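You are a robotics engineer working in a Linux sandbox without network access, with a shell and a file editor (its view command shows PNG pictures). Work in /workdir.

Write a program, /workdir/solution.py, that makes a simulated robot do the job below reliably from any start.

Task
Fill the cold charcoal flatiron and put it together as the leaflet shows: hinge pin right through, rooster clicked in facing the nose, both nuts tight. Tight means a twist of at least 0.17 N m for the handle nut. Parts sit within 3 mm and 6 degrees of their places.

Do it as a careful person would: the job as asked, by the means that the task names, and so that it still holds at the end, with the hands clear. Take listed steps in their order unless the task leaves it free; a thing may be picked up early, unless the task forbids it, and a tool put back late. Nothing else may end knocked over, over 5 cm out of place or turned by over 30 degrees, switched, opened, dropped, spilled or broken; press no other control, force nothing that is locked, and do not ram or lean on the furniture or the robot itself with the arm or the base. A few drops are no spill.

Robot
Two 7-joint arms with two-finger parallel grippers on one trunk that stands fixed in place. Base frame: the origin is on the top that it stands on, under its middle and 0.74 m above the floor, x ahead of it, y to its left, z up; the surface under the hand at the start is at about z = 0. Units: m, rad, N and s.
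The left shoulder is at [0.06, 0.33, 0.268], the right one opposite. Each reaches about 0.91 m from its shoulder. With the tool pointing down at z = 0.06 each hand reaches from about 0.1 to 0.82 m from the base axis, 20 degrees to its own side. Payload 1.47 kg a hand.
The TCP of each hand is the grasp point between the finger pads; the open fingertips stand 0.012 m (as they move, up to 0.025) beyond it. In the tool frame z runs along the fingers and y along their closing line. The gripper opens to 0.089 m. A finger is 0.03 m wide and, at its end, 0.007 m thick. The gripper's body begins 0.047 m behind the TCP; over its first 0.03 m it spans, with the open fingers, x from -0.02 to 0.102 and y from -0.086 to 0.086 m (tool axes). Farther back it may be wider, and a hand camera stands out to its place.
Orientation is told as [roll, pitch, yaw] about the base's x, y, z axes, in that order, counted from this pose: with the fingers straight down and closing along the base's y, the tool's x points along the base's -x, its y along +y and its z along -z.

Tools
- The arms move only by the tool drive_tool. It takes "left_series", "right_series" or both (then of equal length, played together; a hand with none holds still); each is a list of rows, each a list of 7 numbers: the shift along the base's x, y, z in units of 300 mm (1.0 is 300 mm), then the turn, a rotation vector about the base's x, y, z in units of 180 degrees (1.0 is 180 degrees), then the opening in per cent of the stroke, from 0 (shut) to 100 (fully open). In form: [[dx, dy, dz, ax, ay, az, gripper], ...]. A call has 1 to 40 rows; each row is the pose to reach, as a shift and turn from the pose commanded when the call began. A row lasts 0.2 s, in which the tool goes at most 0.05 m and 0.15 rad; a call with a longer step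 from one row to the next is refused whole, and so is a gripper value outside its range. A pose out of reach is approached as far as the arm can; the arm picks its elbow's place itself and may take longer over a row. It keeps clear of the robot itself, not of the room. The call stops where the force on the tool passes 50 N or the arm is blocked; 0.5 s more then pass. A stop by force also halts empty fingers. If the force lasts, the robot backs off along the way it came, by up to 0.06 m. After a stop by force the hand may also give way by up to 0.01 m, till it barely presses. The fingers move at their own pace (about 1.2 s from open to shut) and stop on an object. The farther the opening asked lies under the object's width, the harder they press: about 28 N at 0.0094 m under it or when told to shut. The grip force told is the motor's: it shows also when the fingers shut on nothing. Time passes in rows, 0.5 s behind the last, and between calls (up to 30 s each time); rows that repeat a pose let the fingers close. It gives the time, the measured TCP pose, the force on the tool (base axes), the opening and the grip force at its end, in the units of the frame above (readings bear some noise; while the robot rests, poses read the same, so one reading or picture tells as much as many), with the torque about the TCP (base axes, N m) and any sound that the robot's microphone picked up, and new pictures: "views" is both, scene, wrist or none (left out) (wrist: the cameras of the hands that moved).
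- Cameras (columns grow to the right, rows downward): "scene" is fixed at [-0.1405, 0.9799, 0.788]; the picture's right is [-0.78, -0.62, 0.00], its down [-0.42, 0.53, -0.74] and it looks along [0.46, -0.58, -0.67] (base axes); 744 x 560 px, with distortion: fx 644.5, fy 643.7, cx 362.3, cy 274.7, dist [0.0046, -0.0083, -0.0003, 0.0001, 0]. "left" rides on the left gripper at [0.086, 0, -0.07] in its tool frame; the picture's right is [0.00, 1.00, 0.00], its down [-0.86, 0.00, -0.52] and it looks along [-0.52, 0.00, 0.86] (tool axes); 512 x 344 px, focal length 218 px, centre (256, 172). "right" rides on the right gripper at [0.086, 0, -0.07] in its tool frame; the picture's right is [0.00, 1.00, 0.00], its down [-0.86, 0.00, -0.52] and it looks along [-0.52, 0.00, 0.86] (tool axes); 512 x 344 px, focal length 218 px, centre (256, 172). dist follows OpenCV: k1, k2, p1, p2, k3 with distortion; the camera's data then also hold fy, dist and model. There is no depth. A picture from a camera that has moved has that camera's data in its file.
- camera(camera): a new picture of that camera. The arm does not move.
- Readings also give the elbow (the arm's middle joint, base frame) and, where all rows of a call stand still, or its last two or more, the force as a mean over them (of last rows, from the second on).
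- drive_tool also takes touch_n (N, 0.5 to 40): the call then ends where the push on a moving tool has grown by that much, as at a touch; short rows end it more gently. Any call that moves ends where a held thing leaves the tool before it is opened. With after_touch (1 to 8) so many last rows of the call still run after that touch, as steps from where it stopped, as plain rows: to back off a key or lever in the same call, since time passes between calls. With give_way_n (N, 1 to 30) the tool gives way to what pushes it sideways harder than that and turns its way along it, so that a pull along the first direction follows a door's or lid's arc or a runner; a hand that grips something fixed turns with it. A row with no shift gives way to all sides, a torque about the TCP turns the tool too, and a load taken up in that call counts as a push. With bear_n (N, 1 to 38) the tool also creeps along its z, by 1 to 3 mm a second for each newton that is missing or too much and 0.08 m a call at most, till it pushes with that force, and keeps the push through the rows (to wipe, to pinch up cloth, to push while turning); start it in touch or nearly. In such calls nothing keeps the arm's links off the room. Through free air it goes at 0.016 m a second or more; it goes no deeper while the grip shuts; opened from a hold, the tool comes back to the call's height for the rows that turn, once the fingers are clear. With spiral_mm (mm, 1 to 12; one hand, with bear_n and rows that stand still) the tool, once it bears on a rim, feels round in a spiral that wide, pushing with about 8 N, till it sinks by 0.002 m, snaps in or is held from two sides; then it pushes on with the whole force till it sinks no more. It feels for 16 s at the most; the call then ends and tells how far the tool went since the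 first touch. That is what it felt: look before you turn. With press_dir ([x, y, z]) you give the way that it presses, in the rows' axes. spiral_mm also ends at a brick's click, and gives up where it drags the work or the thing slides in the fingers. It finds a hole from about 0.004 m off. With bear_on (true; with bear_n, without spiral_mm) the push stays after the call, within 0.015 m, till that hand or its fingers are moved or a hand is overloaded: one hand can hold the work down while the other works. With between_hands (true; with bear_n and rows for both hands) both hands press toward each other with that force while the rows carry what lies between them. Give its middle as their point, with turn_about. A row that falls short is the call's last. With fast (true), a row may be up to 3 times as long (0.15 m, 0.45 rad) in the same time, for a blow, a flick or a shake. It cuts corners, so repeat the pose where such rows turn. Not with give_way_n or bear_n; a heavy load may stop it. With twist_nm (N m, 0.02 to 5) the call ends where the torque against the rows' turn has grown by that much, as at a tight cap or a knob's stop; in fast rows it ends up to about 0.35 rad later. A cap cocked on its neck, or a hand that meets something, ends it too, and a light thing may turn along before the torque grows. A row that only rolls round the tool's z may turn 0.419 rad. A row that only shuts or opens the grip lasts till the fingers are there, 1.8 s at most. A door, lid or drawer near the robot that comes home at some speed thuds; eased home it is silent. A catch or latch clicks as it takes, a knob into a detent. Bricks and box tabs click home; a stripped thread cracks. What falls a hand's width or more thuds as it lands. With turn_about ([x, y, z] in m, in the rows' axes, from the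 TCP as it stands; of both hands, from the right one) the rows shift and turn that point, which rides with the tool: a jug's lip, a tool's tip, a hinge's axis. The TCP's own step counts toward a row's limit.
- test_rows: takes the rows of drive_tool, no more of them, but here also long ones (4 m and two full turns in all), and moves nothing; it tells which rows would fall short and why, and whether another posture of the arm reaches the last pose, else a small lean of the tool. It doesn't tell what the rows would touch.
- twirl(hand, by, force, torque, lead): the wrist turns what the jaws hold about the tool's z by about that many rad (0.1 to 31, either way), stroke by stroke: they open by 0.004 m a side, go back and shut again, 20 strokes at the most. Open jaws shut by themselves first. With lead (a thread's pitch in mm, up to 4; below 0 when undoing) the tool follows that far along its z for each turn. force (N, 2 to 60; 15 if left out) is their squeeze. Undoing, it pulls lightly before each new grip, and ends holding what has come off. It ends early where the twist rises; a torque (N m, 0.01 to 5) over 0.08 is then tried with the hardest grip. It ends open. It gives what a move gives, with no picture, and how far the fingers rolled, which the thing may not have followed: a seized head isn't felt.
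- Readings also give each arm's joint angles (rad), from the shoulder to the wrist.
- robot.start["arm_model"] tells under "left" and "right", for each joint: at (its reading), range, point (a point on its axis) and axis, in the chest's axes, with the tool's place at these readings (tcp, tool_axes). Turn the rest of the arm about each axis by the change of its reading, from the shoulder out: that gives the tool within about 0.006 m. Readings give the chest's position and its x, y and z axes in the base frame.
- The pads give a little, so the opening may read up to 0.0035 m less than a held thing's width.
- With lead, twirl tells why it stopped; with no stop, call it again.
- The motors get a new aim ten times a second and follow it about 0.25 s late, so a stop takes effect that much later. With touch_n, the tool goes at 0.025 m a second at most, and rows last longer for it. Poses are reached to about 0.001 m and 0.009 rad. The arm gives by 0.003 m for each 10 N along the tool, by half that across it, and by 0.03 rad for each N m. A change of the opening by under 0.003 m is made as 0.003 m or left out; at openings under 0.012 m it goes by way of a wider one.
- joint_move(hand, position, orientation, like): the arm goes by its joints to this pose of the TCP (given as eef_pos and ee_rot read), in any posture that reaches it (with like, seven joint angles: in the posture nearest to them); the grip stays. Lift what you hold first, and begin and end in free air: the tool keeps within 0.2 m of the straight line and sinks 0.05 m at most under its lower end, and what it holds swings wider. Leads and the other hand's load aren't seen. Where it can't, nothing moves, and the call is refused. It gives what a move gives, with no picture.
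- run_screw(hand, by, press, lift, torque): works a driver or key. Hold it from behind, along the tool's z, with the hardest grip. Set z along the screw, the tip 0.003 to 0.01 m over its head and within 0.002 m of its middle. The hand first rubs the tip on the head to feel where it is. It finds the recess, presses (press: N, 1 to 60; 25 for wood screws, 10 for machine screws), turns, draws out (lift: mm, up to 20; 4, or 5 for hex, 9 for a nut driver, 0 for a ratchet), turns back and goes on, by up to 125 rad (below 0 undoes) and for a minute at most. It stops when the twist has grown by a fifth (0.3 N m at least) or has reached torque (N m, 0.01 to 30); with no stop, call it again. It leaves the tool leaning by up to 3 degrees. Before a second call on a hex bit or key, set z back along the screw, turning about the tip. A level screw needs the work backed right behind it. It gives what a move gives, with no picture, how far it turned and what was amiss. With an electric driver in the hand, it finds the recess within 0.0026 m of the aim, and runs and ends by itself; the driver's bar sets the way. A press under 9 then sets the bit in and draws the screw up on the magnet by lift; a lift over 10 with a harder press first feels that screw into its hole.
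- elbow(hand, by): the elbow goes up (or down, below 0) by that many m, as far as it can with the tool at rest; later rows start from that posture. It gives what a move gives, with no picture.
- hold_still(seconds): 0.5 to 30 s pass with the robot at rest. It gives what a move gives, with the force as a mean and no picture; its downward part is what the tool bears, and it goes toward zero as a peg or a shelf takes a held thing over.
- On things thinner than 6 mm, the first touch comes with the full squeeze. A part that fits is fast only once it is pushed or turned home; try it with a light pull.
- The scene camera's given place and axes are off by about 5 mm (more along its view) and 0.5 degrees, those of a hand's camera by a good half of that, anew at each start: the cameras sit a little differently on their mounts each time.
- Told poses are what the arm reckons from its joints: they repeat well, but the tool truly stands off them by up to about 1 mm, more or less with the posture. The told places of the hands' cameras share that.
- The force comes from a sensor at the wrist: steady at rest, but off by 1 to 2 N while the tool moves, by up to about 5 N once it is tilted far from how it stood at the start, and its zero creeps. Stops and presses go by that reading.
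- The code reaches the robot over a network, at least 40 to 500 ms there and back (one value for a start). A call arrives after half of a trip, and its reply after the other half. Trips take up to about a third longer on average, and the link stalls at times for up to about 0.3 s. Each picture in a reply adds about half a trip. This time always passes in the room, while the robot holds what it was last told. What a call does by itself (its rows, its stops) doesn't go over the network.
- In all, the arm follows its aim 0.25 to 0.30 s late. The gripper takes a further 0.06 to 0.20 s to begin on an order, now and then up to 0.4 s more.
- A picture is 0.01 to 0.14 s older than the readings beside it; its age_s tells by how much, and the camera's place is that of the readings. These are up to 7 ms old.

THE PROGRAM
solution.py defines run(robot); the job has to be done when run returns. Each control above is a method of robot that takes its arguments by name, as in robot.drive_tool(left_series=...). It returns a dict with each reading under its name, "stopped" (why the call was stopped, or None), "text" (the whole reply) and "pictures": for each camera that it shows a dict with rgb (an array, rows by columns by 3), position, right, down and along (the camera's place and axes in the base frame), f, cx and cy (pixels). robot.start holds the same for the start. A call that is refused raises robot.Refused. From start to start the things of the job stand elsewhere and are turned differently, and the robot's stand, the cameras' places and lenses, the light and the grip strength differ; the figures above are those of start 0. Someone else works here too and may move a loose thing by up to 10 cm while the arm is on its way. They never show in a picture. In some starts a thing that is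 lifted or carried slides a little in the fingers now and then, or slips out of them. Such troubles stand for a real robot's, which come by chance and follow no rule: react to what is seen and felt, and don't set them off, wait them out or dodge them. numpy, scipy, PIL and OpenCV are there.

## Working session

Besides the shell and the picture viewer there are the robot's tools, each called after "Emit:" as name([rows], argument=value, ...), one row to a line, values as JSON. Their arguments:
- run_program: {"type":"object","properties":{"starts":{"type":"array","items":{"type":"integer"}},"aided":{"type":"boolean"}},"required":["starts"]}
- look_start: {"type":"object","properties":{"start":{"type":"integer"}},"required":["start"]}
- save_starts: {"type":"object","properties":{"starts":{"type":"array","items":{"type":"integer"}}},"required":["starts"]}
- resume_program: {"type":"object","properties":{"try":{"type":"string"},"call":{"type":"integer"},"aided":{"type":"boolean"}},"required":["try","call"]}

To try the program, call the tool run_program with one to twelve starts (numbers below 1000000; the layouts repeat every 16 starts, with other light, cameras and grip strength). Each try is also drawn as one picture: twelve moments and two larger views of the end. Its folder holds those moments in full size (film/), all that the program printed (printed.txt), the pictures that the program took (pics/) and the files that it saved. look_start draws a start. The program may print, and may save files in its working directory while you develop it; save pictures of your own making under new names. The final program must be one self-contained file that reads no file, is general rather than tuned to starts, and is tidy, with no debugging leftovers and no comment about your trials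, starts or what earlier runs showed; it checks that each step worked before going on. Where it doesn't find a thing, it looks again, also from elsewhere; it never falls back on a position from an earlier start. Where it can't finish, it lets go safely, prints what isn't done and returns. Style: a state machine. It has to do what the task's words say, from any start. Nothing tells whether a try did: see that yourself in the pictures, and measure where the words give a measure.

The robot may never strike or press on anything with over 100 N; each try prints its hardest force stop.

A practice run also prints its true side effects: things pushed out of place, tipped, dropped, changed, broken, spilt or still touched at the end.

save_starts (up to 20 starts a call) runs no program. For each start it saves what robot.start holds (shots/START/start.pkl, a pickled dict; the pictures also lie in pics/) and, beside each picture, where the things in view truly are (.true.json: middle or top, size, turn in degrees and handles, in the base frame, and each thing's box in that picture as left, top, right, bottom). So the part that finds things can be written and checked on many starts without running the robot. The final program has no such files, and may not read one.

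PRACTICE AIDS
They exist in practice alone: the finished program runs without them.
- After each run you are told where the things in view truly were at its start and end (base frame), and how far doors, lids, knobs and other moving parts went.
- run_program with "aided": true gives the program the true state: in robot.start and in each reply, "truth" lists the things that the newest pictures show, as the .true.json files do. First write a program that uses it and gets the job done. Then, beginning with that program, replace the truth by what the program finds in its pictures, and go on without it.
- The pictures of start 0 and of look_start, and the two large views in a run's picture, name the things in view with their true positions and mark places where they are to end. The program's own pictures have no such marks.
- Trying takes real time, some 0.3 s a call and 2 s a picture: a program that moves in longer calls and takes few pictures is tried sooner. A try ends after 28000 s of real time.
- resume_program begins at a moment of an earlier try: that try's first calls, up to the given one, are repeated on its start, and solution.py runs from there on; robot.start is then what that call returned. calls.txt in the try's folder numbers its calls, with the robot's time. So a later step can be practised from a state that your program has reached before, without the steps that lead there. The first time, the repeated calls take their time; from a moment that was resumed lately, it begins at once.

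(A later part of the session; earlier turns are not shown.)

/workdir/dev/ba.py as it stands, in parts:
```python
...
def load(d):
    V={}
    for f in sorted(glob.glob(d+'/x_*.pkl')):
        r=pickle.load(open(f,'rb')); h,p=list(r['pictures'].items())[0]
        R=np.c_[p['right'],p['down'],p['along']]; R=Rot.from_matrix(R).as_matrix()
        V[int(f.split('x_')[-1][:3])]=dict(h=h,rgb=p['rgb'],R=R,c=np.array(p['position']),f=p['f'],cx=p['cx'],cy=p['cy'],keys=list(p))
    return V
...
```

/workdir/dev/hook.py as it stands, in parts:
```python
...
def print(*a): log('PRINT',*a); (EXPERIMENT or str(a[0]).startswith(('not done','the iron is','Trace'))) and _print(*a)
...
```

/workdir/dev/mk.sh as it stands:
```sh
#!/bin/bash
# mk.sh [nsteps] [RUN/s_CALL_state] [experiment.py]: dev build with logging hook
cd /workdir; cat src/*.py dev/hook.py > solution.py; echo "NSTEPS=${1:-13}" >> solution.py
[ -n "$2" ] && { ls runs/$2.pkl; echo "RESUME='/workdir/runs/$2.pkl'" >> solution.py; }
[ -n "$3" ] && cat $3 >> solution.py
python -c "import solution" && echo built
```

```bash
cd /workdir && dev/L 052_start54 0 999 | cut -c1-160 | head -40
```

```text
84 plan left None DRAG 4.6+4.6 open 6,6 lean 50 [152.8 115 18 ]
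94 v2 in_place True [0.48, 0.48] [ 0 0 -0.][0 0 0.1] TRUE d=[-0.2 0 -0.4] yaw 51/50 tilt 97/98
94 v2 inspect rooster True 0.48 [160.8 289 16.6] TRUE d=[-0.2 0 -0.4] yaw 51/50 tilt 97/98
94 plan left None DRAG 4.8+4.8 open 6,6 lean 50 [153 115 17.9]
94 SHOVE grate 
95 shut to 0.0
100 v3 in_place True [0.44, 0.44] [-0.4 -0.1 0 ][ 0 0 0.1] TRUE d=[-0.6 0 -0.4] yaw 51/50 tilt 97/98
116 v5 inspect rooster False 0.08 [168.7 105.9 16.5] TRUE d=[ 17.7 -28.1 3.5] yaw 47/49 tilt 98/90
135 v10 in_place True [0.57, 0.57] [0 0 0.][0 0 0.] TRUE d=[-0.6 -1.2 -0.4] yaw 49/49 tilt 89/90
135 v10 inspect rooster True 0.57 [150.4 132.8 12.6] TRUE d=[-0.6 -1.2 -0.4] yaw 49/49 tilt 89/90
135 plan left None 0.3+0.3 open 58,58 lean 6 [322.1 218.8 18.3]
```

```bash
cd /workdir && timeout 570 python dev/t_plan.py | cut -c1-230; dev/mk.sh 13; cp -r src data/bak/src_053; cat dev/S dev/E
```

```text
0: briq L0~0@15 L0>2, roos L2~1@16 L1>3 L0>0, 10s
1: grat L0~0@15 L0>0, roos L0~0@0 L1>3 L0>1, nut L1~0@15 L0>0, 20s
2: briq L3~1@42 L0>3, 8s
3: shie L0~0@0 L0>1, 7s
4: roos L2~3@20 L1>2 L0>1, 13s
5: briq L0~0@15 L0>3, lid R0>1, roos L0~0@0 L1>2 L0>0, shie L0~0@0 L0>0, 20s
6: [rooster 4D4[  -0. -180.]] 29s
7: shie L0~0@0 L0>0, 6s
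8: briq L0~0@15 L0>6, roos L1~0@15 L1>3 L0>1, 13s
9: briq L2~1@30 L0>2, briq L0~1@20 L0>3, hand FAIL[ 0.42 -0.09  0.01], 19s
10: briq L1~1@30 L0>4, roos L0~0@0 L1>3 L0>1, nut L0~1@9 L0>0, 17s
11: briq L2~1@30 L0>2, 8s
12: briq L1~0@19 L0>4, briq L1~1@30 L0>4, shie L0~0@0 L0>1, 17s
13: briq L1~1@30 L0>4, roos L1~1@13 L1>3 L0>1, 12s
14: briq L1~0@15 L0>3, nut R1~0@15 L0>0, 15s
15: grat R1>0, briq L1~1@30 L0>3, roos L0~0@0 L1>3 L0>0, hand R0>1, nut R0>0, nut R0~1@3 R0>0, 18s
built
#!/bin/bash
# S batch : trouble summary
for d in /workdir/runs/$1*; do echo "== ${d##*/} $(grep -c ' DRAG' $d/log.txt) drags, in: $(grep ' IN ' $d/log.txt | sed 's/.* IN \(....\).*calls \([0-9]*\).*/\1\2/' | grep -v '[a-z ][23]$' | tr '\n' ' ')"; grep -E "TROUBLE|passed|left the tool" $d/log.txt | grep -v "no clear way" | sed 's/^\([0-9]*\) [0-9]*s */\1 /; s/TROUBLE //; s/; the commanded.*//' | cut -c1-130 | head -${2:-7}; done
#!/usr/bin/env python
"""E batch : last true offsets (mm) of each part from its place, from the aided views"""
import sys,glob,pickle,numpy as np
NOM={'fire grate':[(0,-5.7,39)],'charcoal briquette':[(0,11.8,43),(0,-22.2,43),(0,-56.2,43)],'flatiron lid':[(0,0,118)],'hinge pin':[(-4,-95.7,79.5)],'rooster latch':[(0,82.8,87)],'heat shield':[(0,-6.2,95)],'wooden handle':[(0,-6.2,146)],'handle nut':[(0,39.8,164),(0,-52.2,164)]}
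for d in sorted(glob.glob(f'/workdir/runs/{sys.argv[1]}*')):
    last={}; body=None
    for f in sorted(glob.glob(d+'/w_*.pkl')):
        T=pickle.load(open(f,'rb'))['truth']
        b=[t for t in T if t['name']=='flatiron body']
        if not b and ('flatiron lid',0) in last: b=[t for t in T if t['name']=='flatiron lid']
        if b: body=b[0]
        if body is None: continue
        a=np.radians(body['yaw']+90); R=np.array([[np.cos(a),np.sin(a),0],[-np.sin(a),np.cos(a),0],[0,0,1]])
        for t in T:
            if t is body: continue
            p=R@((np.array(t['centre'])-np.array(body['centre'])*(1,1,0))*1000)
            for i,n in enumerate(NOM.get(t['name'],[])):
                if np.linalg.norm(p-n)<14: last[t['name'],i]=(p-n,(t['yaw']-body['yaw']+45)%90-45)
    print(d.split('_')[-1],len(last),' '.join(f"{k[0].split()[-1][:3]}({v[0][0]:.1f},{v[0][1]:.1f},{v[0][2]:.1f}{'' if 'nut' in k[0] else f';{v[1]:.0f}'})" for k,v in last.items() if np.linalg.norm(v[0])>float((sys.argv+[1.5])[2]) or 'nut' not in k[0] and abs(v[1])>3))
```

Emit:
run_program(starts=[70,86,73,89,64,67,69,71,72,75,77,78], aided=true)

```text
start 70: the program ran to its end; ended at 1777 s after 842 calls; force stops 0; side effects: none; picture: runs/053_start70/film.png
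truly, at the start (base frame, m): fire grate middle [0.21, 0.502, 0.027], turned 42.0 degrees; charcoal briquette middle [0.381, 0.629, 0.021], turned 57.0 degrees; charcoal briquette middle [0.252, 0.655, 0.021], turned -105.0 degrees; charcoal briquette middle [0.415, 0.482, 0.021], turned -35.0 degrees; flatiron lid middle [0.218, -0.026, 0.061], turned -102.0 degrees; hinge pin middle [0.372, 0.145, 0.026], turned -90.0 degrees; heat shield middle [0.409, 0.268, 0.015], turned 85.0 degrees; wooden handle middle [0.541, 0.008, 0.011], turned -163.0 degrees; rooster latch middle [0.16, 0.289, 0.017], turned 50.0 degrees; handle nut middle [0.415, 0.067, 0.016], turned -108.0 degrees; handle nut middle [0.402, 0.012, 0.016], turned -80.0 degrees; charcoal flatiron leaflet middle [0.577, 0.383, 0.133], turned -90.0 degrees; folded orange pouch middle [0.11, 0.865, 0.009], turned -96.0 degrees; charcoal flatiron work board middle [0.292, 0.3, 0.017], turned -90.0 degrees; coiled strap middle [0.01, 0.881, 0.009], turned 90.0 degrees; flatiron body middle [0.242, 0.3, 0.05], turned -90.0 degrees
truly, at the end (base frame, m): flatiron lid middle [0.243, 0.3, 0.118], turned -90.0 degrees; hinge pin middle [0.237, 0.204, 0.079], turned -90.0 degrees; heat shield middle [0.243, 0.294, 0.095], turned 89.0 degrees; wooden handle middle [0.243, 0.294, 0.146], turned -90.0 degrees; rooster latch middle [0.243, 0.383, 0.087], turned -90.0 degrees; handle nut middle [0.243, 0.248, 0.164], turned 61.0 degrees; handle nut middle [0.243, 0.34, 0.164], turned -137.0 degrees; folded orange pouch middle [0.11, 0.865, 0.009], turned -96.0 degrees; folded green pouch middle [0.21, 0.9, 0.009], turned -86.0 degrees
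truly, parts that move: pink mailer right inner wall turns from 90 (shut) to 0 (open) degrees: 0 at the start, 0 to 0 on the way, 0 at the end
the iron is put together

start 86: the program ran to its end; ended at 1806 s after 915 calls; force stops 0; side effects: none; picture: runs/053_start86/film.png
truly, at the start (base frame, m): fire grate middle [0.21, 0.502, 0.027], turned 42.0 degrees; charcoal briquette middle [0.381, 0.629, 0.021], turned 57.0 degrees; charcoal briquette middle [0.252, 0.655, 0.021], turned -105.0 degrees; charcoal briquette middle [0.415, 0.482, 0.021], turned -35.0 degrees; flatiron lid middle [0.218, -0.026, 0.061], turned -102.0 degrees; hinge pin middle [0.372, 0.145, 0.026], turned -90.0 degrees; heat shield middle [0.409, 0.268, 0.015], turned 85.0 degrees; wooden handle middle [0.541, 0.008, 0.011], turned -163.0 degrees; rooster latch middle [0.161, 0.289, 0.017], turned 50.0 degrees; handle nut middle [0.415, 0.067, 0.016], turned -108.0 degrees; handle nut middle [0.402, 0.012, 0.016], turned -80.0 degrees; charcoal flatiron leaflet middle [0.577, 0.382, 0.133], turned -90.0 degrees; flatiron body middle [0.242, 0.299, 0.05], turned -90.0 degrees; charcoal flatiron work board middle [0.292, 0.3, 0.017], turned -90.0 degrees
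truly, at the end (base frame, m): flatiron lid middle [0.243, 0.3, 0.118], turned -91.0 degrees; heat shield middle [0.243, 0.294, 0.095], turned 90.0 degrees; wooden handle middle [0.242, 0.295, 0.146], turned -90.0 degrees; rooster latch middle [0.243, 0.382, 0.087], turned -90.0 degrees; handle nut middle [0.243, 0.34, 0.164], turned -167.0 degrees; folded orange pouch middle [0.11, 0.865, 0.009], turned -96.0 degrees; folded green pouch middle [0.21, 0.9, 0.009], turned -86.0 degrees
truly, parts that move: pink mailer right inner wall turns from 90 (shut) to 0 (open) degrees: 0 at the start, 0 to 0 on the way, 0 at the end
the iron is put together

start 73: the program ran to its end; ended at 1764 s after 824 calls; force stops 0; side effects: none; picture: runs/053_start73/film.png
truly, at the start (base frame, m): fire grate middle [0.242, 0.612, 0.024], turned 168.0 degrees; charcoal briquette middle [0.463, 0.534, 0.021], turned 27.0 degrees; charcoal briquette middle [0.181, 0.33, 0.012], turned -178.0 degrees; charcoal briquette middle [0.183, 0.487, 0.017], turned -91.0 degrees; flatiron lid middle [0.27, 0.005, 0.061], turned -106.0 degrees; hinge pin middle [0.422, 0.145, 0.026], turned -90.0 degrees; heat shield middle [0.443, 0.289, 0.015], turned -114.0 degrees; wooden handle middle [0.424, -0.087, 0.016], turned 0.0 degrees; rooster latch middle [0.386, 0.697, 0.01], turned -7.0 degrees; handle nut middle [0.556, 0.024, 0.007], turned 71.0 degrees; handle nut middle [0.421, -0.024, 0.016], turned -166.0 degrees; coiled strap middle [0.061, 0.881, 0.009], turned 90.0 degrees; folded orange pouch middle [0.16, 0.865, 0.009], turned -96.0 degrees; folded green pouch middle [0.26, 0.9, 0.009], turned -86.0 degrees; pink mailer right inner wall middle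 [0.11, 1.006, 0.002], turned to 0.0 degrees (shut 90.0, open 0.0); charcoal flatiron leaflet middle [0.615, 0.3, 0.133], turned -90.0 degrees
truly, at the end (base frame, m): flatiron lid middle [0.293, 0.3, 0.118], turned -91.0 degrees; heat shield middle [0.293, 0.295, 0.095], turned 89.0 degrees; wooden handle middle [0.293, 0.295, 0.146], turned 89.0 degrees; rooster latch middle [0.293, 0.383, 0.087], turned -90.0 degrees; handle nut middle [0.293, 0.34, 0.164], turned -68.0 degrees
truly, parts that move: pink mailer right inner wall turns from 90 (shut) to 0 (open) degrees: 0 at the start, 0 to 0 on the way, 0 at the end; pink mailer right wall top turns from 90 (shut) to 0 (open) degrees: 0 at the start, 0 to 0 on the way, 0 at the end; pink mailer right lid wing turns from 90 (shut) to 0 (open) degrees: 0 at the start, 0 to 0 on the way, 0 at the end
the iron is put together

start 89: the program ran to its end; ended at 1777 s after 857 calls; force stops 0; side effects: none; picture: runs/053_start89/film.png
truly, at the start (base frame, m): fire grate middle [0.242, 0.612, 0.024], turned 168.0 degrees; charcoal briquette middle [0.463, 0.534, 0.021], turned 27.0 degrees; charcoal briquette middle [0.181, 0.33, 0.012], turned -178.0 degrees; charcoal briquette middle [0.183, 0.487, 0.017], turned -91.0 degrees; flatiron lid middle [0.27, 0.005, 0.061], turned -106.0 degrees; hinge pin middle [0.422, 0.145, 0.026], turned -90.0 degrees; heat shield middle [0.443, 0.289, 0.015], turned -114.0 degrees; wooden handle middle [0.424, -0.087, 0.016], turned 0.0 degrees; rooster latch middle [0.386, 0.697, 0.01], turned -7.0 degrees; handle nut middle [0.556, 0.024, 0.007], turned 71.0 degrees; handle nut middle [0.421, -0.024, 0.016], turned -166.0 degrees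; charcoal flatiron leaflet middle [0.615, 0.3, 0.133], turned -90.0 degrees; coiled strap middle [0.061, 0.881, 0.009], turned 90.0 degrees; folded orange pouch middle [0.16, 0.865, 0.009], turned -96.0 degrees; charcoal flatiron work board middle [0.342, 0.3, 0.017], turned -90.0 degrees; flatiron body middle [0.292, 0.299, 0.05], turned -90.0 degrees
truly, at the end (base frame, m): flatiron lid middle [0.293, 0.3, 0.118], turned -91.0 degrees; hinge pin middle [0.287, 0.204, 0.079], turned -90.0 degrees; heat shield middle [0.293, 0.294, 0.095], turned -90.0 degrees; wooden handle middle [0.293, 0.294, 0.146], turned 89.0 degrees; rooster latch middle [0.293, 0.383, 0.087], turned -90.0 degrees; handle nut middle [0.292, 0.248, 0.164], turned 45.0 degrees; handle nut middle [0.293, 0.34, 0.164], turned 41.0 degrees; folded orange pouch middle [0.16, 0.865, 0.009], turned -96.0 degrees; coiled strap middle [0.061, 0.881, 0.009], turned 90.0 degrees; folded green pouch middle [0.26, 0.9, 0.009], turned -86.0 degrees
truly, parts that move: pink mailer right inner wall turns from 90 (shut) to 0 (open) degrees: 0 at the start, 0 to 0 on the way, 0 at the end; pink mailer right wall top turns from 90 (shut) to 0 (open) degrees: 0 at the start, 0 to 0 on the way, 0 at the end; pink mailer right lid wing turns from 90 (shut) to 0 (open) degrees: 0 at the start, 0 to 0 on the way, 0 at the end
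the iron is put together

start 64: the program ran to its end; ended at 1776 s after 996 calls; force stops 0; side effects: none; picture: runs/053_start64/film.png
truly, at the start (base frame, m): fire grate middle [0.198, 0.595, 0.023], turned -53.0 degrees; charcoal briquette middle [0.301, 0.739, 0.012], turned -30.0 degrees; charcoal briquette middle [0.46, 0.432, 0.021], turned -84.0 degrees; charcoal briquette middle [0.452, 0.631, 0.021], turned 77.0 degrees; flatiron lid middle [0.24, 0.026, 0.061], turned 58.0 degrees; hinge pin middle [0.422, 0.145, 0.026], turned -90.0 degrees; heat shield middle [0.417, 0.252, 0.015], turned 110.0 degrees; wooden handle middle [0.377, 0.025, 0.02], turned -90.0 degrees; rooster latch middle [0.496, 0.576, 0.008], turned 14.0 degrees; handle nut middle [0.419, 0.041, 0.016], turned 175.0 degrees; handle nut middle [0.54, -0.014, 0.007], turned -116.0 degrees; charcoal flatiron leaflet middle [0.616, 0.28, 0.133], turned -86.0 degrees; flatiron body middle [0.292, 0.3, 0.05], turned -90.0 degrees; charcoal flatiron work board middle [0.342, 0.3, 0.017], turned -90.0 degrees
truly, at the end (base frame, m): flatiron lid middle [0.292, 0.301, 0.118], turned -90.0 degrees; hinge pin middle [0.287, 0.204, 0.079], turned -91.0 degrees; heat shield middle [0.292, 0.294, 0.095], turned 90.0 degrees; wooden handle middle [0.292, 0.295, 0.146], turned -90.0 degrees; rooster latch middle [0.292, 0.383, 0.087], turned -90.0 degrees; handle nut middle [0.292, 0.341, 0.164], turned 4.0 degrees; handle nut middle [0.292, 0.249, 0.164], turned 80.0 degrees; folded orange pouch middle [0.16, 0.865, 0.009], turned -96.0 degrees; coiled strap middle [0.06, 0.881, 0.009], turned 90.0 degrees; folded green pouch middle [0.26, 0.9, 0.009],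 turned -86.0 degrees
truly, parts that move: pink mailer right inner wall turns from 90 (shut) to 0 (open) degrees: 0 at the start, 0 to 0 on the way, 0 at the end; pink mailer right lid wing turns from 90 (shut) to 0 (open) degrees: 0 at the start, 0 to 0 on the way, 0 at the end
the iron is put together

start 67: the program ran to its end; ended at 1923 s after 1006 calls; force stops 0; side effects: none; picture: runs/053_start67/film.png
truly, at the start (base frame, m): fire grate middle [0.211, 0.519, 0.027], turned -48.0 degrees; charcoal briquette middle [0.42, 0.611, 0.021], turned 25.0 degrees; charcoal briquette middle [0.385, 0.45, 0.021], turned 72.0 degrees; charcoal briquette middle [0.415, 0.541, 0.021], turned 101.0 degrees; flatiron lid middle [0.198, -0.053, 0.061], turned 28.0 degrees; hinge pin middle [0.372, 0.145, 0.026], turned -90.0 degrees; heat shield middle [0.354, 0.25, 0.015], turned -74.0 degrees; wooden handle middle [0.429, -0.091, 0.018], turned -31.0 degrees; rooster latch middle [0.371, 0.689, 0.01], turned -55.0 degrees; handle nut middle [0.379, 0.084, 0.016], turned 35.0 degrees; handle nut middle [0.5, 0.011, 0.007], turned 108.0 degrees; charcoal flatiron leaflet middle [0.567, 0.334, 0.133], turned -91.0 degrees; flatiron body middle [0.242, 0.299, 0.05], turned -90.0 degrees; charcoal flatiron work board middle [0.292, 0.3, 0.017], turned -90.0 degrees
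truly, at the end (base frame, m): flatiron lid middle [0.243, 0.3, 0.118], turned -91.0 degrees; hinge pin middle [0.237, 0.204, 0.079], turned -89.0 degrees; heat shield middle [0.243, 0.293, 0.095], turned 89.0 degrees; wooden handle middle [0.243, 0.293, 0.146], turned -91.0 degrees; rooster latch middle [0.242, 0.382, 0.087], turned -90.0 degrees; handle nut middle [0.242, 0.248, 0.164], turned -130.0 degrees; handle nut middle [0.243, 0.34, 0.164], turned 39.0 degrees
truly, parts that move: pink mailer right inner wall turns from 90 (shut) to 0 (open) degrees: 0 at the start, 0 to 0 on the way, 0 at the end
the iron is put together

start 69: the program ran to its end; ended at 1739 s after 886 calls; force stops 0; side effects: none; picture: runs/053_start69/film.png
truly, at the start (base frame, m): fire grate middle [0.23, 0.565, 0.025], turned 58.0 degrees; charcoal briquette middle [0.353, 0.614, 0.021], turned -18.0 degrees; charcoal briquette middle [0.466, 0.465, 0.021], turned 85.0 degrees; charcoal briquette middle [0.204, 0.422, 0.021], turned -143.0 degrees; flatiron lid middle [0.198, -0.052, 0.061], turned 42.0 degrees; hinge pin middle [0.422, 0.095, 0.026], turned -90.0 degrees; heat shield middle [0.441, 0.316, 0.015], turned 4.0 degrees; wooden handle middle [0.441, -0.003, 0.02], turned -38.0 degrees; rooster latch middle [0.272, 0.437, 0.017], turned -10.0 degrees; handle nut middle [0.428, -0.086, 0.016], turned -30.0 degrees; handle nut middle [0.556, -0.107, 0.007], turned 19.0 degrees; coiled strap middle [0.061, 0.831, 0.009], turned 90.0 degrees; folded orange pouch middle [0.16, 0.815, 0.009], turned -96.0 degrees; folded green pouch middle [0.26, 0.85, 0.009], turned -86.0 degrees; flatiron body middle [0.292, 0.249, 0.05], turned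 -90.0 degrees; pink mailer right inner wall middle [0.11, 0.956, 0.002], turned to 0.0 degrees (shut 90.0, open 0.0)
truly, at the end (base frame, m): flatiron lid middle [0.292, 0.249, 0.118], turned -90.0 degrees; hinge pin middle [0.287, 0.154, 0.079], turned -92.0 degrees; heat shield middle [0.293, 0.242, 0.095], turned -91.0 degrees; wooden handle middle [0.292, 0.242, 0.146], turned -91.0 degrees; rooster latch middle [0.293, 0.332, 0.087], turned -90.0 degrees; handle nut middle [0.293, 0.289, 0.164], turned 177.0 degrees; handle nut middle [0.292, 0.197, 0.164], turned -11.0 degrees; folded orange pouch middle [0.16, 0.815, 0.009], turned -96.0 degrees; coiled strap middle [0.061, 0.831, 0.009], turned 90.0 degrees; folded green pouch middle [0.26, 0.85, 0.009], turned -86.0 degrees; pink mailer right inner wall middle [0.11, 0.956, 0.002], turned to 0.0 degrees (shut 90.0, open 0.0)
truly, parts that move: pink mailer right inner wall turns from 90 (shut) to 0 (open) degrees: 0 at the start, 0 to 0 on the way, 0 at the end
the iron is put together

start 71: the program ran to its end; ended at 1602 s after 846 calls; force stops 0; side effects: none; picture: runs/053_start71/film.png
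truly, at the start (base frame, m): fire grate middle [0.28, 0.566, 0.027], turned 118.0 degrees; charcoal briquette middle [0.455, 0.382, 0.021], turned 51.0 degrees; charcoal briquette middle [0.455, 0.614, 0.021], turned 114.0 degrees; charcoal briquette middle [0.37, 0.378, 0.021], turned -180.0 degrees; flatiron lid middle [0.272, 0.0, 0.061], turned -90.0 degrees; hinge pin middle [0.422, 0.095, 0.026], turned -90.0 degrees; heat shield middle [0.398, 0.249, 0.015], turned -113.0 degrees; wooden handle middle [0.377, -0.025, 0.02], turned -90.0 degrees; rooster latch middle [0.397, 0.612, 0.016], turned -163.0 degrees; handle nut middle [0.53, -0.05, 0.007], turned -112.0 degrees; handle nut middle [0.431, -0.116, 0.016], turned 7.0 degrees; flatiron body middle [0.292, 0.249, 0.05], turned -90.0 degrees; charcoal flatiron work board middle [0.342, 0.25, 0.017], turned -90.0 degrees; charcoal flatiron leaflet middle [0.61, 0.291, 0.133], turned -86.0 degrees
truly, at the end (base frame, m): flatiron lid middle [0.292, 0.249, 0.118], turned -90.0 degrees; hinge pin middle [0.287, 0.153, 0.079], turned -89.0 degrees; heat shield middle [0.292, 0.244, 0.095], turned 90.0 degrees; wooden handle middle [0.292, 0.243, 0.146], turned 90.0 degrees; rooster latch middle [0.293, 0.332, 0.087], turned -90.0 degrees; handle nut middle [0.292, 0.197, 0.164], turned -123.0 degrees; handle nut middle [0.292, 0.289, 0.164], turned 54.0 degrees
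truly, parts that move: pink mailer right inner wall turns from 90 (shut) to 0 (open) degrees: 0 at the start, 0 to 0 on the way, 0 at the end; pink mailer right lid wing turns from 90 (shut) to 0 (open) degrees: 0 at the start, 0 to 0 on the way, 0 at the end; pink mailer right wall top turns from 90 (shut) to 0 (open) degrees: 0 at the start, 0 to 0 on the way, 0 at the end
the iron is put together

start 72: the program ran to its end; ended at 1661 s after 851 calls; force stops 0; side effects: none; picture: runs/053_start72/film.png
truly, at the start (base frame, m): fire grate middle [0.222, 0.656, 0.023], turned -97.0 degrees; charcoal briquette middle [0.117, 0.509, 0.012], turned 17.0 degrees; charcoal briquette middle [0.332, 0.596, 0.021], turned -49.0 degrees; charcoal briquette middle [0.272, 0.496, 0.021], turned 25.0 degrees; flatiron lid middle [0.203, -0.026, 0.061], turned 25.0 degrees; hinge pin middle [0.372, 0.145, 0.026], turned -90.0 degrees; heat shield middle [0.382, 0.28, 0.015], turned 81.0 degrees; wooden handle middle [0.499, -0.067, 0.011], turned -137.0 degrees; rooster latch middle [0.393, 0.435, 0.017], turned -172.0 degrees; handle nut middle [0.374, 0.038, 0.016], turned -161.0 degrees; handle nut middle [0.392, -0.005, 0.016], turned -90.0 degrees; folded orange pouch middle [0.11, 0.865, 0.009], turned -96.0 degrees; coiled strap middle [0.01, 0.881, 0.009], turned 90.0 degrees; charcoal flatiron leaflet middle [0.563, 0.271, 0.133], turned -95.0 degrees; folded green pouch middle [0.21, 0.9, 0.009], turned -86.0 degrees; pink mailer right inner wall middle [0.06, 1.006, 0.002], turned to 0.0 degrees (shut 90.0, open 0.0)
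truly, at the end (base frame, m): flatiron lid middle [0.243, 0.3, 0.118], turned -90.0 degrees; heat shield middle [0.242, 0.294, 0.095], turned -90.0 degrees; wooden handle middle [0.243, 0.295, 0.146], turned 90.0 degrees; rooster latch middle [0.243, 0.383, 0.087], turned -89.0 degrees; handle nut middle [0.243, 0.248, 0.164], turned -153.0 degrees; handle nut middle [0.243, 0.34, 0.164], turned 50.0 degrees; folded orange pouch middle [0.11, 0.865, 0.009], turned -96.0 degrees; folded green pouch middle [0.21, 0.9, 0.009], turned -86.0 degrees; coiled strap middle [0.01, 0.881, 0.009], turned 90.0 degrees
truly, parts that move: pink mailer right inner wall turns from 90 (shut) to 0 (open) degrees: 0 at the start, 0 to 0 on the way, 0 at the end
the iron is put together

start 75: the program ran to its end; ended at 1739 s after 845 calls; force stops 0; side effects: none; picture: runs/053_start75/film.png
truly, at the start (base frame, m): fire grate middle [0.234, 0.567, 0.027], turned -107.0 degrees; charcoal briquette middle [0.371, 0.599, 0.021], turned -147.0 degrees; charcoal briquette middle [0.185, 0.367, 0.012], turned 9.0 degrees; charcoal briquette middle [0.441, 0.605, 0.021], turned 176.0 degrees; flatiron lid middle [0.247, -0.002, 0.061], turned 104.0 degrees; hinge pin middle [0.422, 0.095, 0.026], turned -90.0 degrees; heat shield middle [0.444, 0.193, 0.015], turned 138.0 degrees; wooden handle middle [0.362, -0.107, 0.02], turned -77.0 degrees; rooster latch middle [0.4, 0.485, 0.017], turned 150.0 degrees; handle nut middle [0.508, -0.019, 0.007], turned 162.0 degrees; handle nut middle [0.473, -0.072, 0.016], turned -173.0 degrees; flatiron body middle [0.292, 0.249, 0.05], turned -90.0 degrees; charcoal flatiron work board middle [0.342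, 0.25, 0.017], turned -90.0 degrees; charcoal flatiron leaflet middle [0.615, 0.25, 0.133], turned -90.0 degrees
truly, at the end (base frame, m): flatiron lid middle [0.292, 0.25, 0.118], turned -91.0 degrees; hinge pin middle [0.287, 0.154, 0.079], turned -91.0 degrees; heat shield middle [0.292, 0.244, 0.095], turned 89.0 degrees; wooden handle middle [0.292, 0.243, 0.146], turned -91.0 degrees; rooster latch middle [0.292, 0.332, 0.087], turned -90.0 degrees; handle nut middle [0.292, 0.198, 0.164], turned -34.0 degrees; handle nut middle [0.293, 0.29, 0.164], turned -158.0 degrees; folded orange pouch middle [0.16, 0.815, 0.009], turned -96.0 degrees; folded green pouch middle [0.26, 0.85, 0.009], turned -86.0 degrees; pink mailer right inner wall middle [0.11, 0.956, 0.002], turned to 0.0 degrees (shut 90.0, open 0.0)
truly, parts that move: pink mailer right inner wall turns from 90 (shut) to 0 (open) degrees: 0 at the start, 0 to 0 on the way, 0 at the end
the iron is put together

start 77: the program ran to its end; ended at 1583 s after 826 calls; force stops 0; side effects: none; picture: runs/053_start77/film.png
truly, at the start (base frame, m): fire grate middle [0.255, 0.539, 0.027], turned -173.0 degrees; charcoal briquette middle [0.35, 0.681, 0.019], turned 45.0 degrees; charcoal briquette middle [0.422, 0.577, 0.021], turned 160.0 degrees; charcoal briquette middle [0.124, 0.452, 0.012], turned -34.0 degrees; flatiron lid middle [0.189, -0.007, 0.061], turned 77.0 degrees; hinge pin middle [0.372, 0.145, 0.026], turned -90.0 degrees; heat shield middle [0.378, 0.239, 0.015], turned 13.0 degrees; wooden handle middle [0.349, -0.068, 0.02], turned 159.0 degrees; rooster latch middle [0.441, 0.472, 0.011], turned -119.0 degrees; handle nut middle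 [0.481, 0.011, 0.007], turned 97.0 degrees; handle nut middle [0.412, 0.002, 0.016], turned -78.0 degrees; flatiron body middle [0.242, 0.3, 0.05], turned -90.0 degrees; charcoal flatiron work board middle [0.292, 0.3, 0.017], turned -90.0 degrees; charcoal flatiron leaflet middle [0.578, 0.307, 0.133], turned -89.0 degrees
truly, at the end (base frame, m): flatiron lid middle [0.242, 0.299, 0.118], turned -90.0 degrees; heat shield middle [0.242, 0.292, 0.095], turned 90.0 degrees; wooden handle middle [0.242, 0.293, 0.146], turned 90.0 degrees; rooster latch middle [0.243, 0.382, 0.087], turned -90.0 degrees; handle nut middle [0.242, 0.339, 0.164], turned -151.0 degrees; folded green pouch middle [0.21, 0.9, 0.009], turned -86.0 degrees
truly, parts that move: pink mailer right inner wall turns from 90 (shut) to 0 (open) degrees: 0 at the start, 0 to 0 on the way, 0 at the end; pink mailer right lid wing turns from 90 (shut) to 0 (open) degrees: 0 at the start, 0 to 0 on the way, 0 at the end
the iron is put together

start 78: the program ran to its end; ended at 55 s after 38 calls; force stops 0; side effects: none; picture: runs/053_start78/film.png
truly, at the start (base frame, m): fire grate middle [0.31, 0.434, 0.027], turned 0.0 degrees; charcoal briquette middle [0.343, 0.614, 0.021], turned -37.0 degrees; charcoal briquette middle [0.431, 0.651, 0.012], turned -114.0 degrees; charcoal briquette middle [0.166, 0.184, 0.012], turned 23.0 degrees; flatiron lid middle [0.243, 0.007, 0.061], turned -90.0 degrees; hinge pin middle [0.422, 0.095, 0.026], turned -90.0 degrees; heat shield middle [0.419, 0.187, 0.015], turned -145.0 degrees; wooden handle middle [0.372, -0.072, 0.02], turned 79.0 degrees; rooster latch middle [0.368, 0.514, 0.017], turned 28.0 degrees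; handle nut middle [0.59, -0.048, 0.007], turned -86.0 degrees; handle nut middle [0.531, -0.094, 0.007], turned 25.0 degrees; charcoal flatiron leaflet middle [0.605, 0.222, 0.133], turned -90.0 degrees; flatiron body middle [0.292, 0.25, 0.05], turned -90.0 degrees; charcoal flatiron work board middle [0.342, 0.25, 0.017], turned -90.0 degrees
truly, at the end (base frame, m): fire grate middle [0.31, 0.434, 0.027], turned 0.0 degrees; charcoal briquette middle [0.343, 0.614, 0.021], turned -37.0 degrees; charcoal briquette middle [0.431, 0.651, 0.012], turned -114.0 degrees; charcoal briquette middle [0.166, 0.184, 0.012], turned 23.0 degrees; flatiron lid middle [0.243, 0.007, 0.061], turned -90.0 degrees; hinge pin middle [0.422, 0.095, 0.026], turned -90.0 degrees; heat shield middle [0.419, 0.187, 0.015], turned -145.0 degrees; wooden handle middle [0.372, -0.072, 0.02], turned 79.0 degrees; rooster latch middle [0.368, 0.514, 0.017], turned 28.0 degrees; handle nut middle [0.59, -0.048, 0.007], turned -86.0 degrees; handle nut middle [0.531, -0.094, 0.007], turned 25.0 degrees; flatiron body middle [0.292, 0.25, 0.05], turned -90.0 degrees; charcoal flatiron work board middle [0.342, 0.25, 0.017], turned -90.0 degrees; charcoal flatiron leaflet middle [0.605, 0.222, 0.133], turned -90.0 degrees
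truly, parts that move: pink mailer right inner wall turns from 90 (shut) to 0 (open) degrees: 0 at the start, 0 to 0 on the way, 0 at the end; pink mailer right wall top turns from 90 (shut) to 0 (open) degrees: 0 at the start, 0 to 0 on the way, 0 at the end; pink mailer right lid wing turns from 90 (shut) to 0 (open) degrees: 0 at the start, 0 to 0 on the way, 0 at the end; pink mailer right back ear turns from 90 (shut) to 0 (open) degrees: 0 at the start, 0 to 0 on the way, 0 at the end; pink mailer tuck flap turns from 90 (shut) to 0 (open) degrees: -0 at the start, -0 to -0 on the way, -0 at the end; pink mailer lid turns from 90 (shut) to 0 (open) degrees: -0 at the start, -0 to -0 on the way, -0 at the end
(arm, np.array([arm.posture, posture])) - 2 * MM)
                                              ~~~~~~~~^^^^^^^^^^^^^^^^^^^^^^^^
ValueError: setting an array element with a sequence. The requested array has an inhomogeneous shape after 1 dimensions. The detected shape was (2,) + inhomogeneous part.
```

```bash
cd /workdir; grep -v "^    *[~^]" runs/053_start78/log.txt | cut -c1-200 | head -50; dev/S 053 8; dev/E 053 1.8
```

```text
0 0s SURVEY grate cpu 1
38 55s Traceback (most recent call last):
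  File "solution.py", line 2288, in run
    EXPERIMENT(j) if EXPERIMENT else j.run()
  File "solution.py", line 1912, in run
    state = state()
  File "solution.py", line 2241, in f
    try: r=o(s,*a,**k)
  File "solution.py", line 1919, in survey
    self.lookout.survey()
  File "solution.py", line 2241, in f
    try: r=o(s,*a,**k)
  File "solution.py", line 1542, in survey
    views += self.sweep(0.33, YAWS[::6])
  File "solution.py", line 1504, in sweep
    views += self.views_of(target, height, 1, yaws) or self.views_of(target, height, 1)
  File "solution.py", line 1482, in views_of
    while len(views) < count and self.ways.hover(arm, target, height, yaws, thing):
  File "solution.py", line 1452, in hover
    self.travel(arm, goal)
  File "solution.py", line 2241, in f
    try: r=o(s,*a,**k)
  File "solution.py", line 1400, in travel
    self.make_room(arm, np.linspace(arm.posture, posture, 10))
  File "solution.py", line 1382, in make_room
    self.park(other)
  File "solution.py", line 1393, in park
    self.go(arm, goal, posture)
  File "solution.py", line 1407, in go
    if move(arm, goal, posture, detour):
  File "solution.py", line 1427, in swing
    stations = self.route(arm, goal, posture, min(least, 0.32) + np.arange(5) * 0.04, detour)
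  File "solution.py", line 1358, in route
    needed = min(18 * MM, self.clearance(arm, np.array([arm.posture, posture])) - 2 * MM)
ValueError: setting an array element with a sequence. The requested array has an inhomogeneous shape after 1 dimensions. The detected shape was (2,) + inhomogeneous part.

== 053_start64 0 drags, in: grat4 roos6 hand11 rear11 
592 pick the heat shield is not where it was [0.03, 0.17]
711 drive_tool stopped in row 5 (left hand): the held thing left the tool
712 travel the handle has left the fingers [0.68, 0.67]
== 053_start67 0 drags, in: grat4 hing7 roos54 heat7 fron11 
722 pick the handle is not where it was [0.09, 0.11]
== 053_start69 0 drags, in: grat4 roos11 heat7 rear7 
== 053_start70 2 drags, in: grat4 roos6 fron11 rear11 
== 053_start71 0 drags, in: grat4 lid 7 hing6 roos7 hand7 
303 drive_tool stopped in row 6 (left hand): the held thing left the tool
304 travel the lid has left the fingers [0.59, 0.59]
== 053_start72 0 drags, in: grat4 
573 pick the handle is not where it was [0.16, 0.19]
== 053_start73 0 drags, in: grat4 hand7 
== 053_start75 0 drags, in: grat4 lid 7 
614 pick the nut is not where it was [0.06, 0.08]
== 053_start77 0 drags, in: grat4 hing6 fron7 
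== 053_start78 0 drags, in: 
== 053_start86 3 drags, in: grat4 lid 6 hing10 roos6 fron7 rear27 
479 pick the fingers did not close on the rooster [0.59, 0.59]
== 053_start89 0 drags, in: grat4 roos6 hand6 
359 drive_tool stopped in row 5 (left hand): the held thing left the tool
360 travel the lid has left the fingers [0.27, 0.66]
start64 11 
start67 11 
start69 11 
start70 11 
start71 11 
start72 11 pin(-2.0,-0.3,-0.5;0)
start73 11 
start75 11 
start77 11 pin(-2.0,0.7,-0.5;0)
start78 0 
start86 11 han(0.0,2.2,0.0;0)
start89 11 gra(2.0,-0.3,0.0;0)
```

```bash
cd /workdir && cat dev/w.py; python - <<'E'
import pickle,glob,numpy as np
np.set_printoptions(precision=3,suppress=True)
for f in sorted(glob.glob('runs/053_start78/w_*.pkl')):
    d=pickle.load(open(f,'rb')); print(f[-7:],d['hand'],d['tool'][:3,3],[(n,P[:3,3],round(np.degrees(np.arctan2(P[1,0],P[0,0])))) for n,P,_,_ in d['things'][1:]])
E
python dev/w.py 053_start78 1 2 3 4 5 6 7 8 9
```

```text
#!/usr/bin/env python
"""w.py run n1 n2 ... [-z] : views with believed things overlaid -> /tmp/a.png"""
exec(open('/workdir/dev/lib.py').read())
def loadw(d,n):
    d=glob.glob(f'/workdir/runs/{d}')[0]; w=pickle.load(open(f'{d}/w_{int(n):03d}.pkl','rb')); w['pic']['rgb']=cv2.imdecode(w['pic']['rgb'],1)
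    a=FA(); a.tool,a.width,a.mount,a.hand=w['tool'],w['width'],w['mount'],w['hand']; v=View(w['pic'],a); v.w=w
    v.things=[Thing(BY[t[0]],t[1]) for t in w['things']]; v.load=next((t for t,u in zip(v.things,w['things']) if u[3]),None); v.iron=[t for t,u in zip(v.things,w['things']) if u[2]]; return v
def offline(d,n):
    """world and ways as they were at view n"""
    v=loadw(d,n); k=int(glob.glob(f'/workdir/runs/{d}')[0].split('start')[1])%16
    class R: start=pickle.load(open(f'/workdir/shots/{k}/start.pkl','rb')); Refused=KeyError
    w=World(); y=Ways(R,w); w.things=v.things; y.trunk=v.things[0]; w.iron=v.iron; w.board=v.things[1]; w.unseen=0
    a=y.arms[v.w['hand']=='right']; a.tool=a.aim=v.tool; a.posture=v.w['q']; a.width=v.w['width']; a.mount=v.w['mount']; a.load=v.load; a.hold=v.load and inverse(a.tool)@v.load.pose
    return v,w,y,a
if __name__=='__main__':
    A=[a for a in sys.argv[2:] if a[0]!='-']; L=[]
    for n in A:
        v=loadw(sys.argv[1],n); T=[t for t in v.things if t.part.name!='robot'] if '-n' not in sys.argv else []
        L.append(overlay(v,T,[],(156,120,356,300) if '-z' in sys.argv else (0,0,512,344),2 if '-z' in sys.argv else 1))
    grid(L,4 if '-z' in sys.argv else 3)
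001.pkl left [0.44  0.492 0.271] []
002.pkl right [0.387 0.058 0.34 ] []
003.pkl left [0.305 0.45  0.32 ] []
004.pkl left [0.36  0.204 0.32 ] []
005.pkl right [ 0.415 -0.151  0.32 ] []
006.pkl left [0.161 0.85  0.26 ] [('board', array([0.343, 0.49 , 0.   ]), -90), ('body', array([0.293, 0.248, 0.009]), -90), ('leaflet', array([0.59 , 0.536, 0.   ]), -85)]
007.pkl left [0.431 0.85  0.261] [('board', array([0.343, 0.49 , 0.   ]), -90), ('body', array([0.293, 0.248, 0.009]), -90), ('leaflet', array([0.59 , 0.536, 0.   ]), -85)]
008.pkl left [0.161 0.611 0.26 ] [('board', array([0.343, 0.49 , 0.   ]), -90), ('body', array([0.293, 0.248, 0.009]), -90), ('leaflet', array([0.59 , 0.536, 0.   ]), -85)]
009.pkl left [0.43  0.611 0.261] [('board', array([0.343, 0.49 , 0.   ]), -90), ('body', array([0.293, 0.248, 0.009]), -90), ('leaflet', array([0.59 , 0.536, 0.   ]), -85)]
010.pkl left [0.227 0.371 0.26 ] [('board', array([0.343, 0.49 , 0.   ]), -90), ('body', array([0.293, 0.248, 0.009]), -90), ('leaflet', array([0.59 , 0.536, 0.   ]), -85)]
011.pkl left [0.495 0.371 0.261] [('board', array([0.343, 0.49 , 0.   ]), -90), ('body', array([0.293, 0.248, 0.009]), -90), ('leaflet', array([0.59 , 0.536, 0.   ]), -85)]
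012.pkl left [0.226 0.13  0.26 ] [('board', array([0.343, 0.49 , 0.   ]), -90), ('body', array([0.293, 0.248, 0.009]), -90), ('leaflet', array([0.59 , 0.536, 0.   ]), -85)]
```

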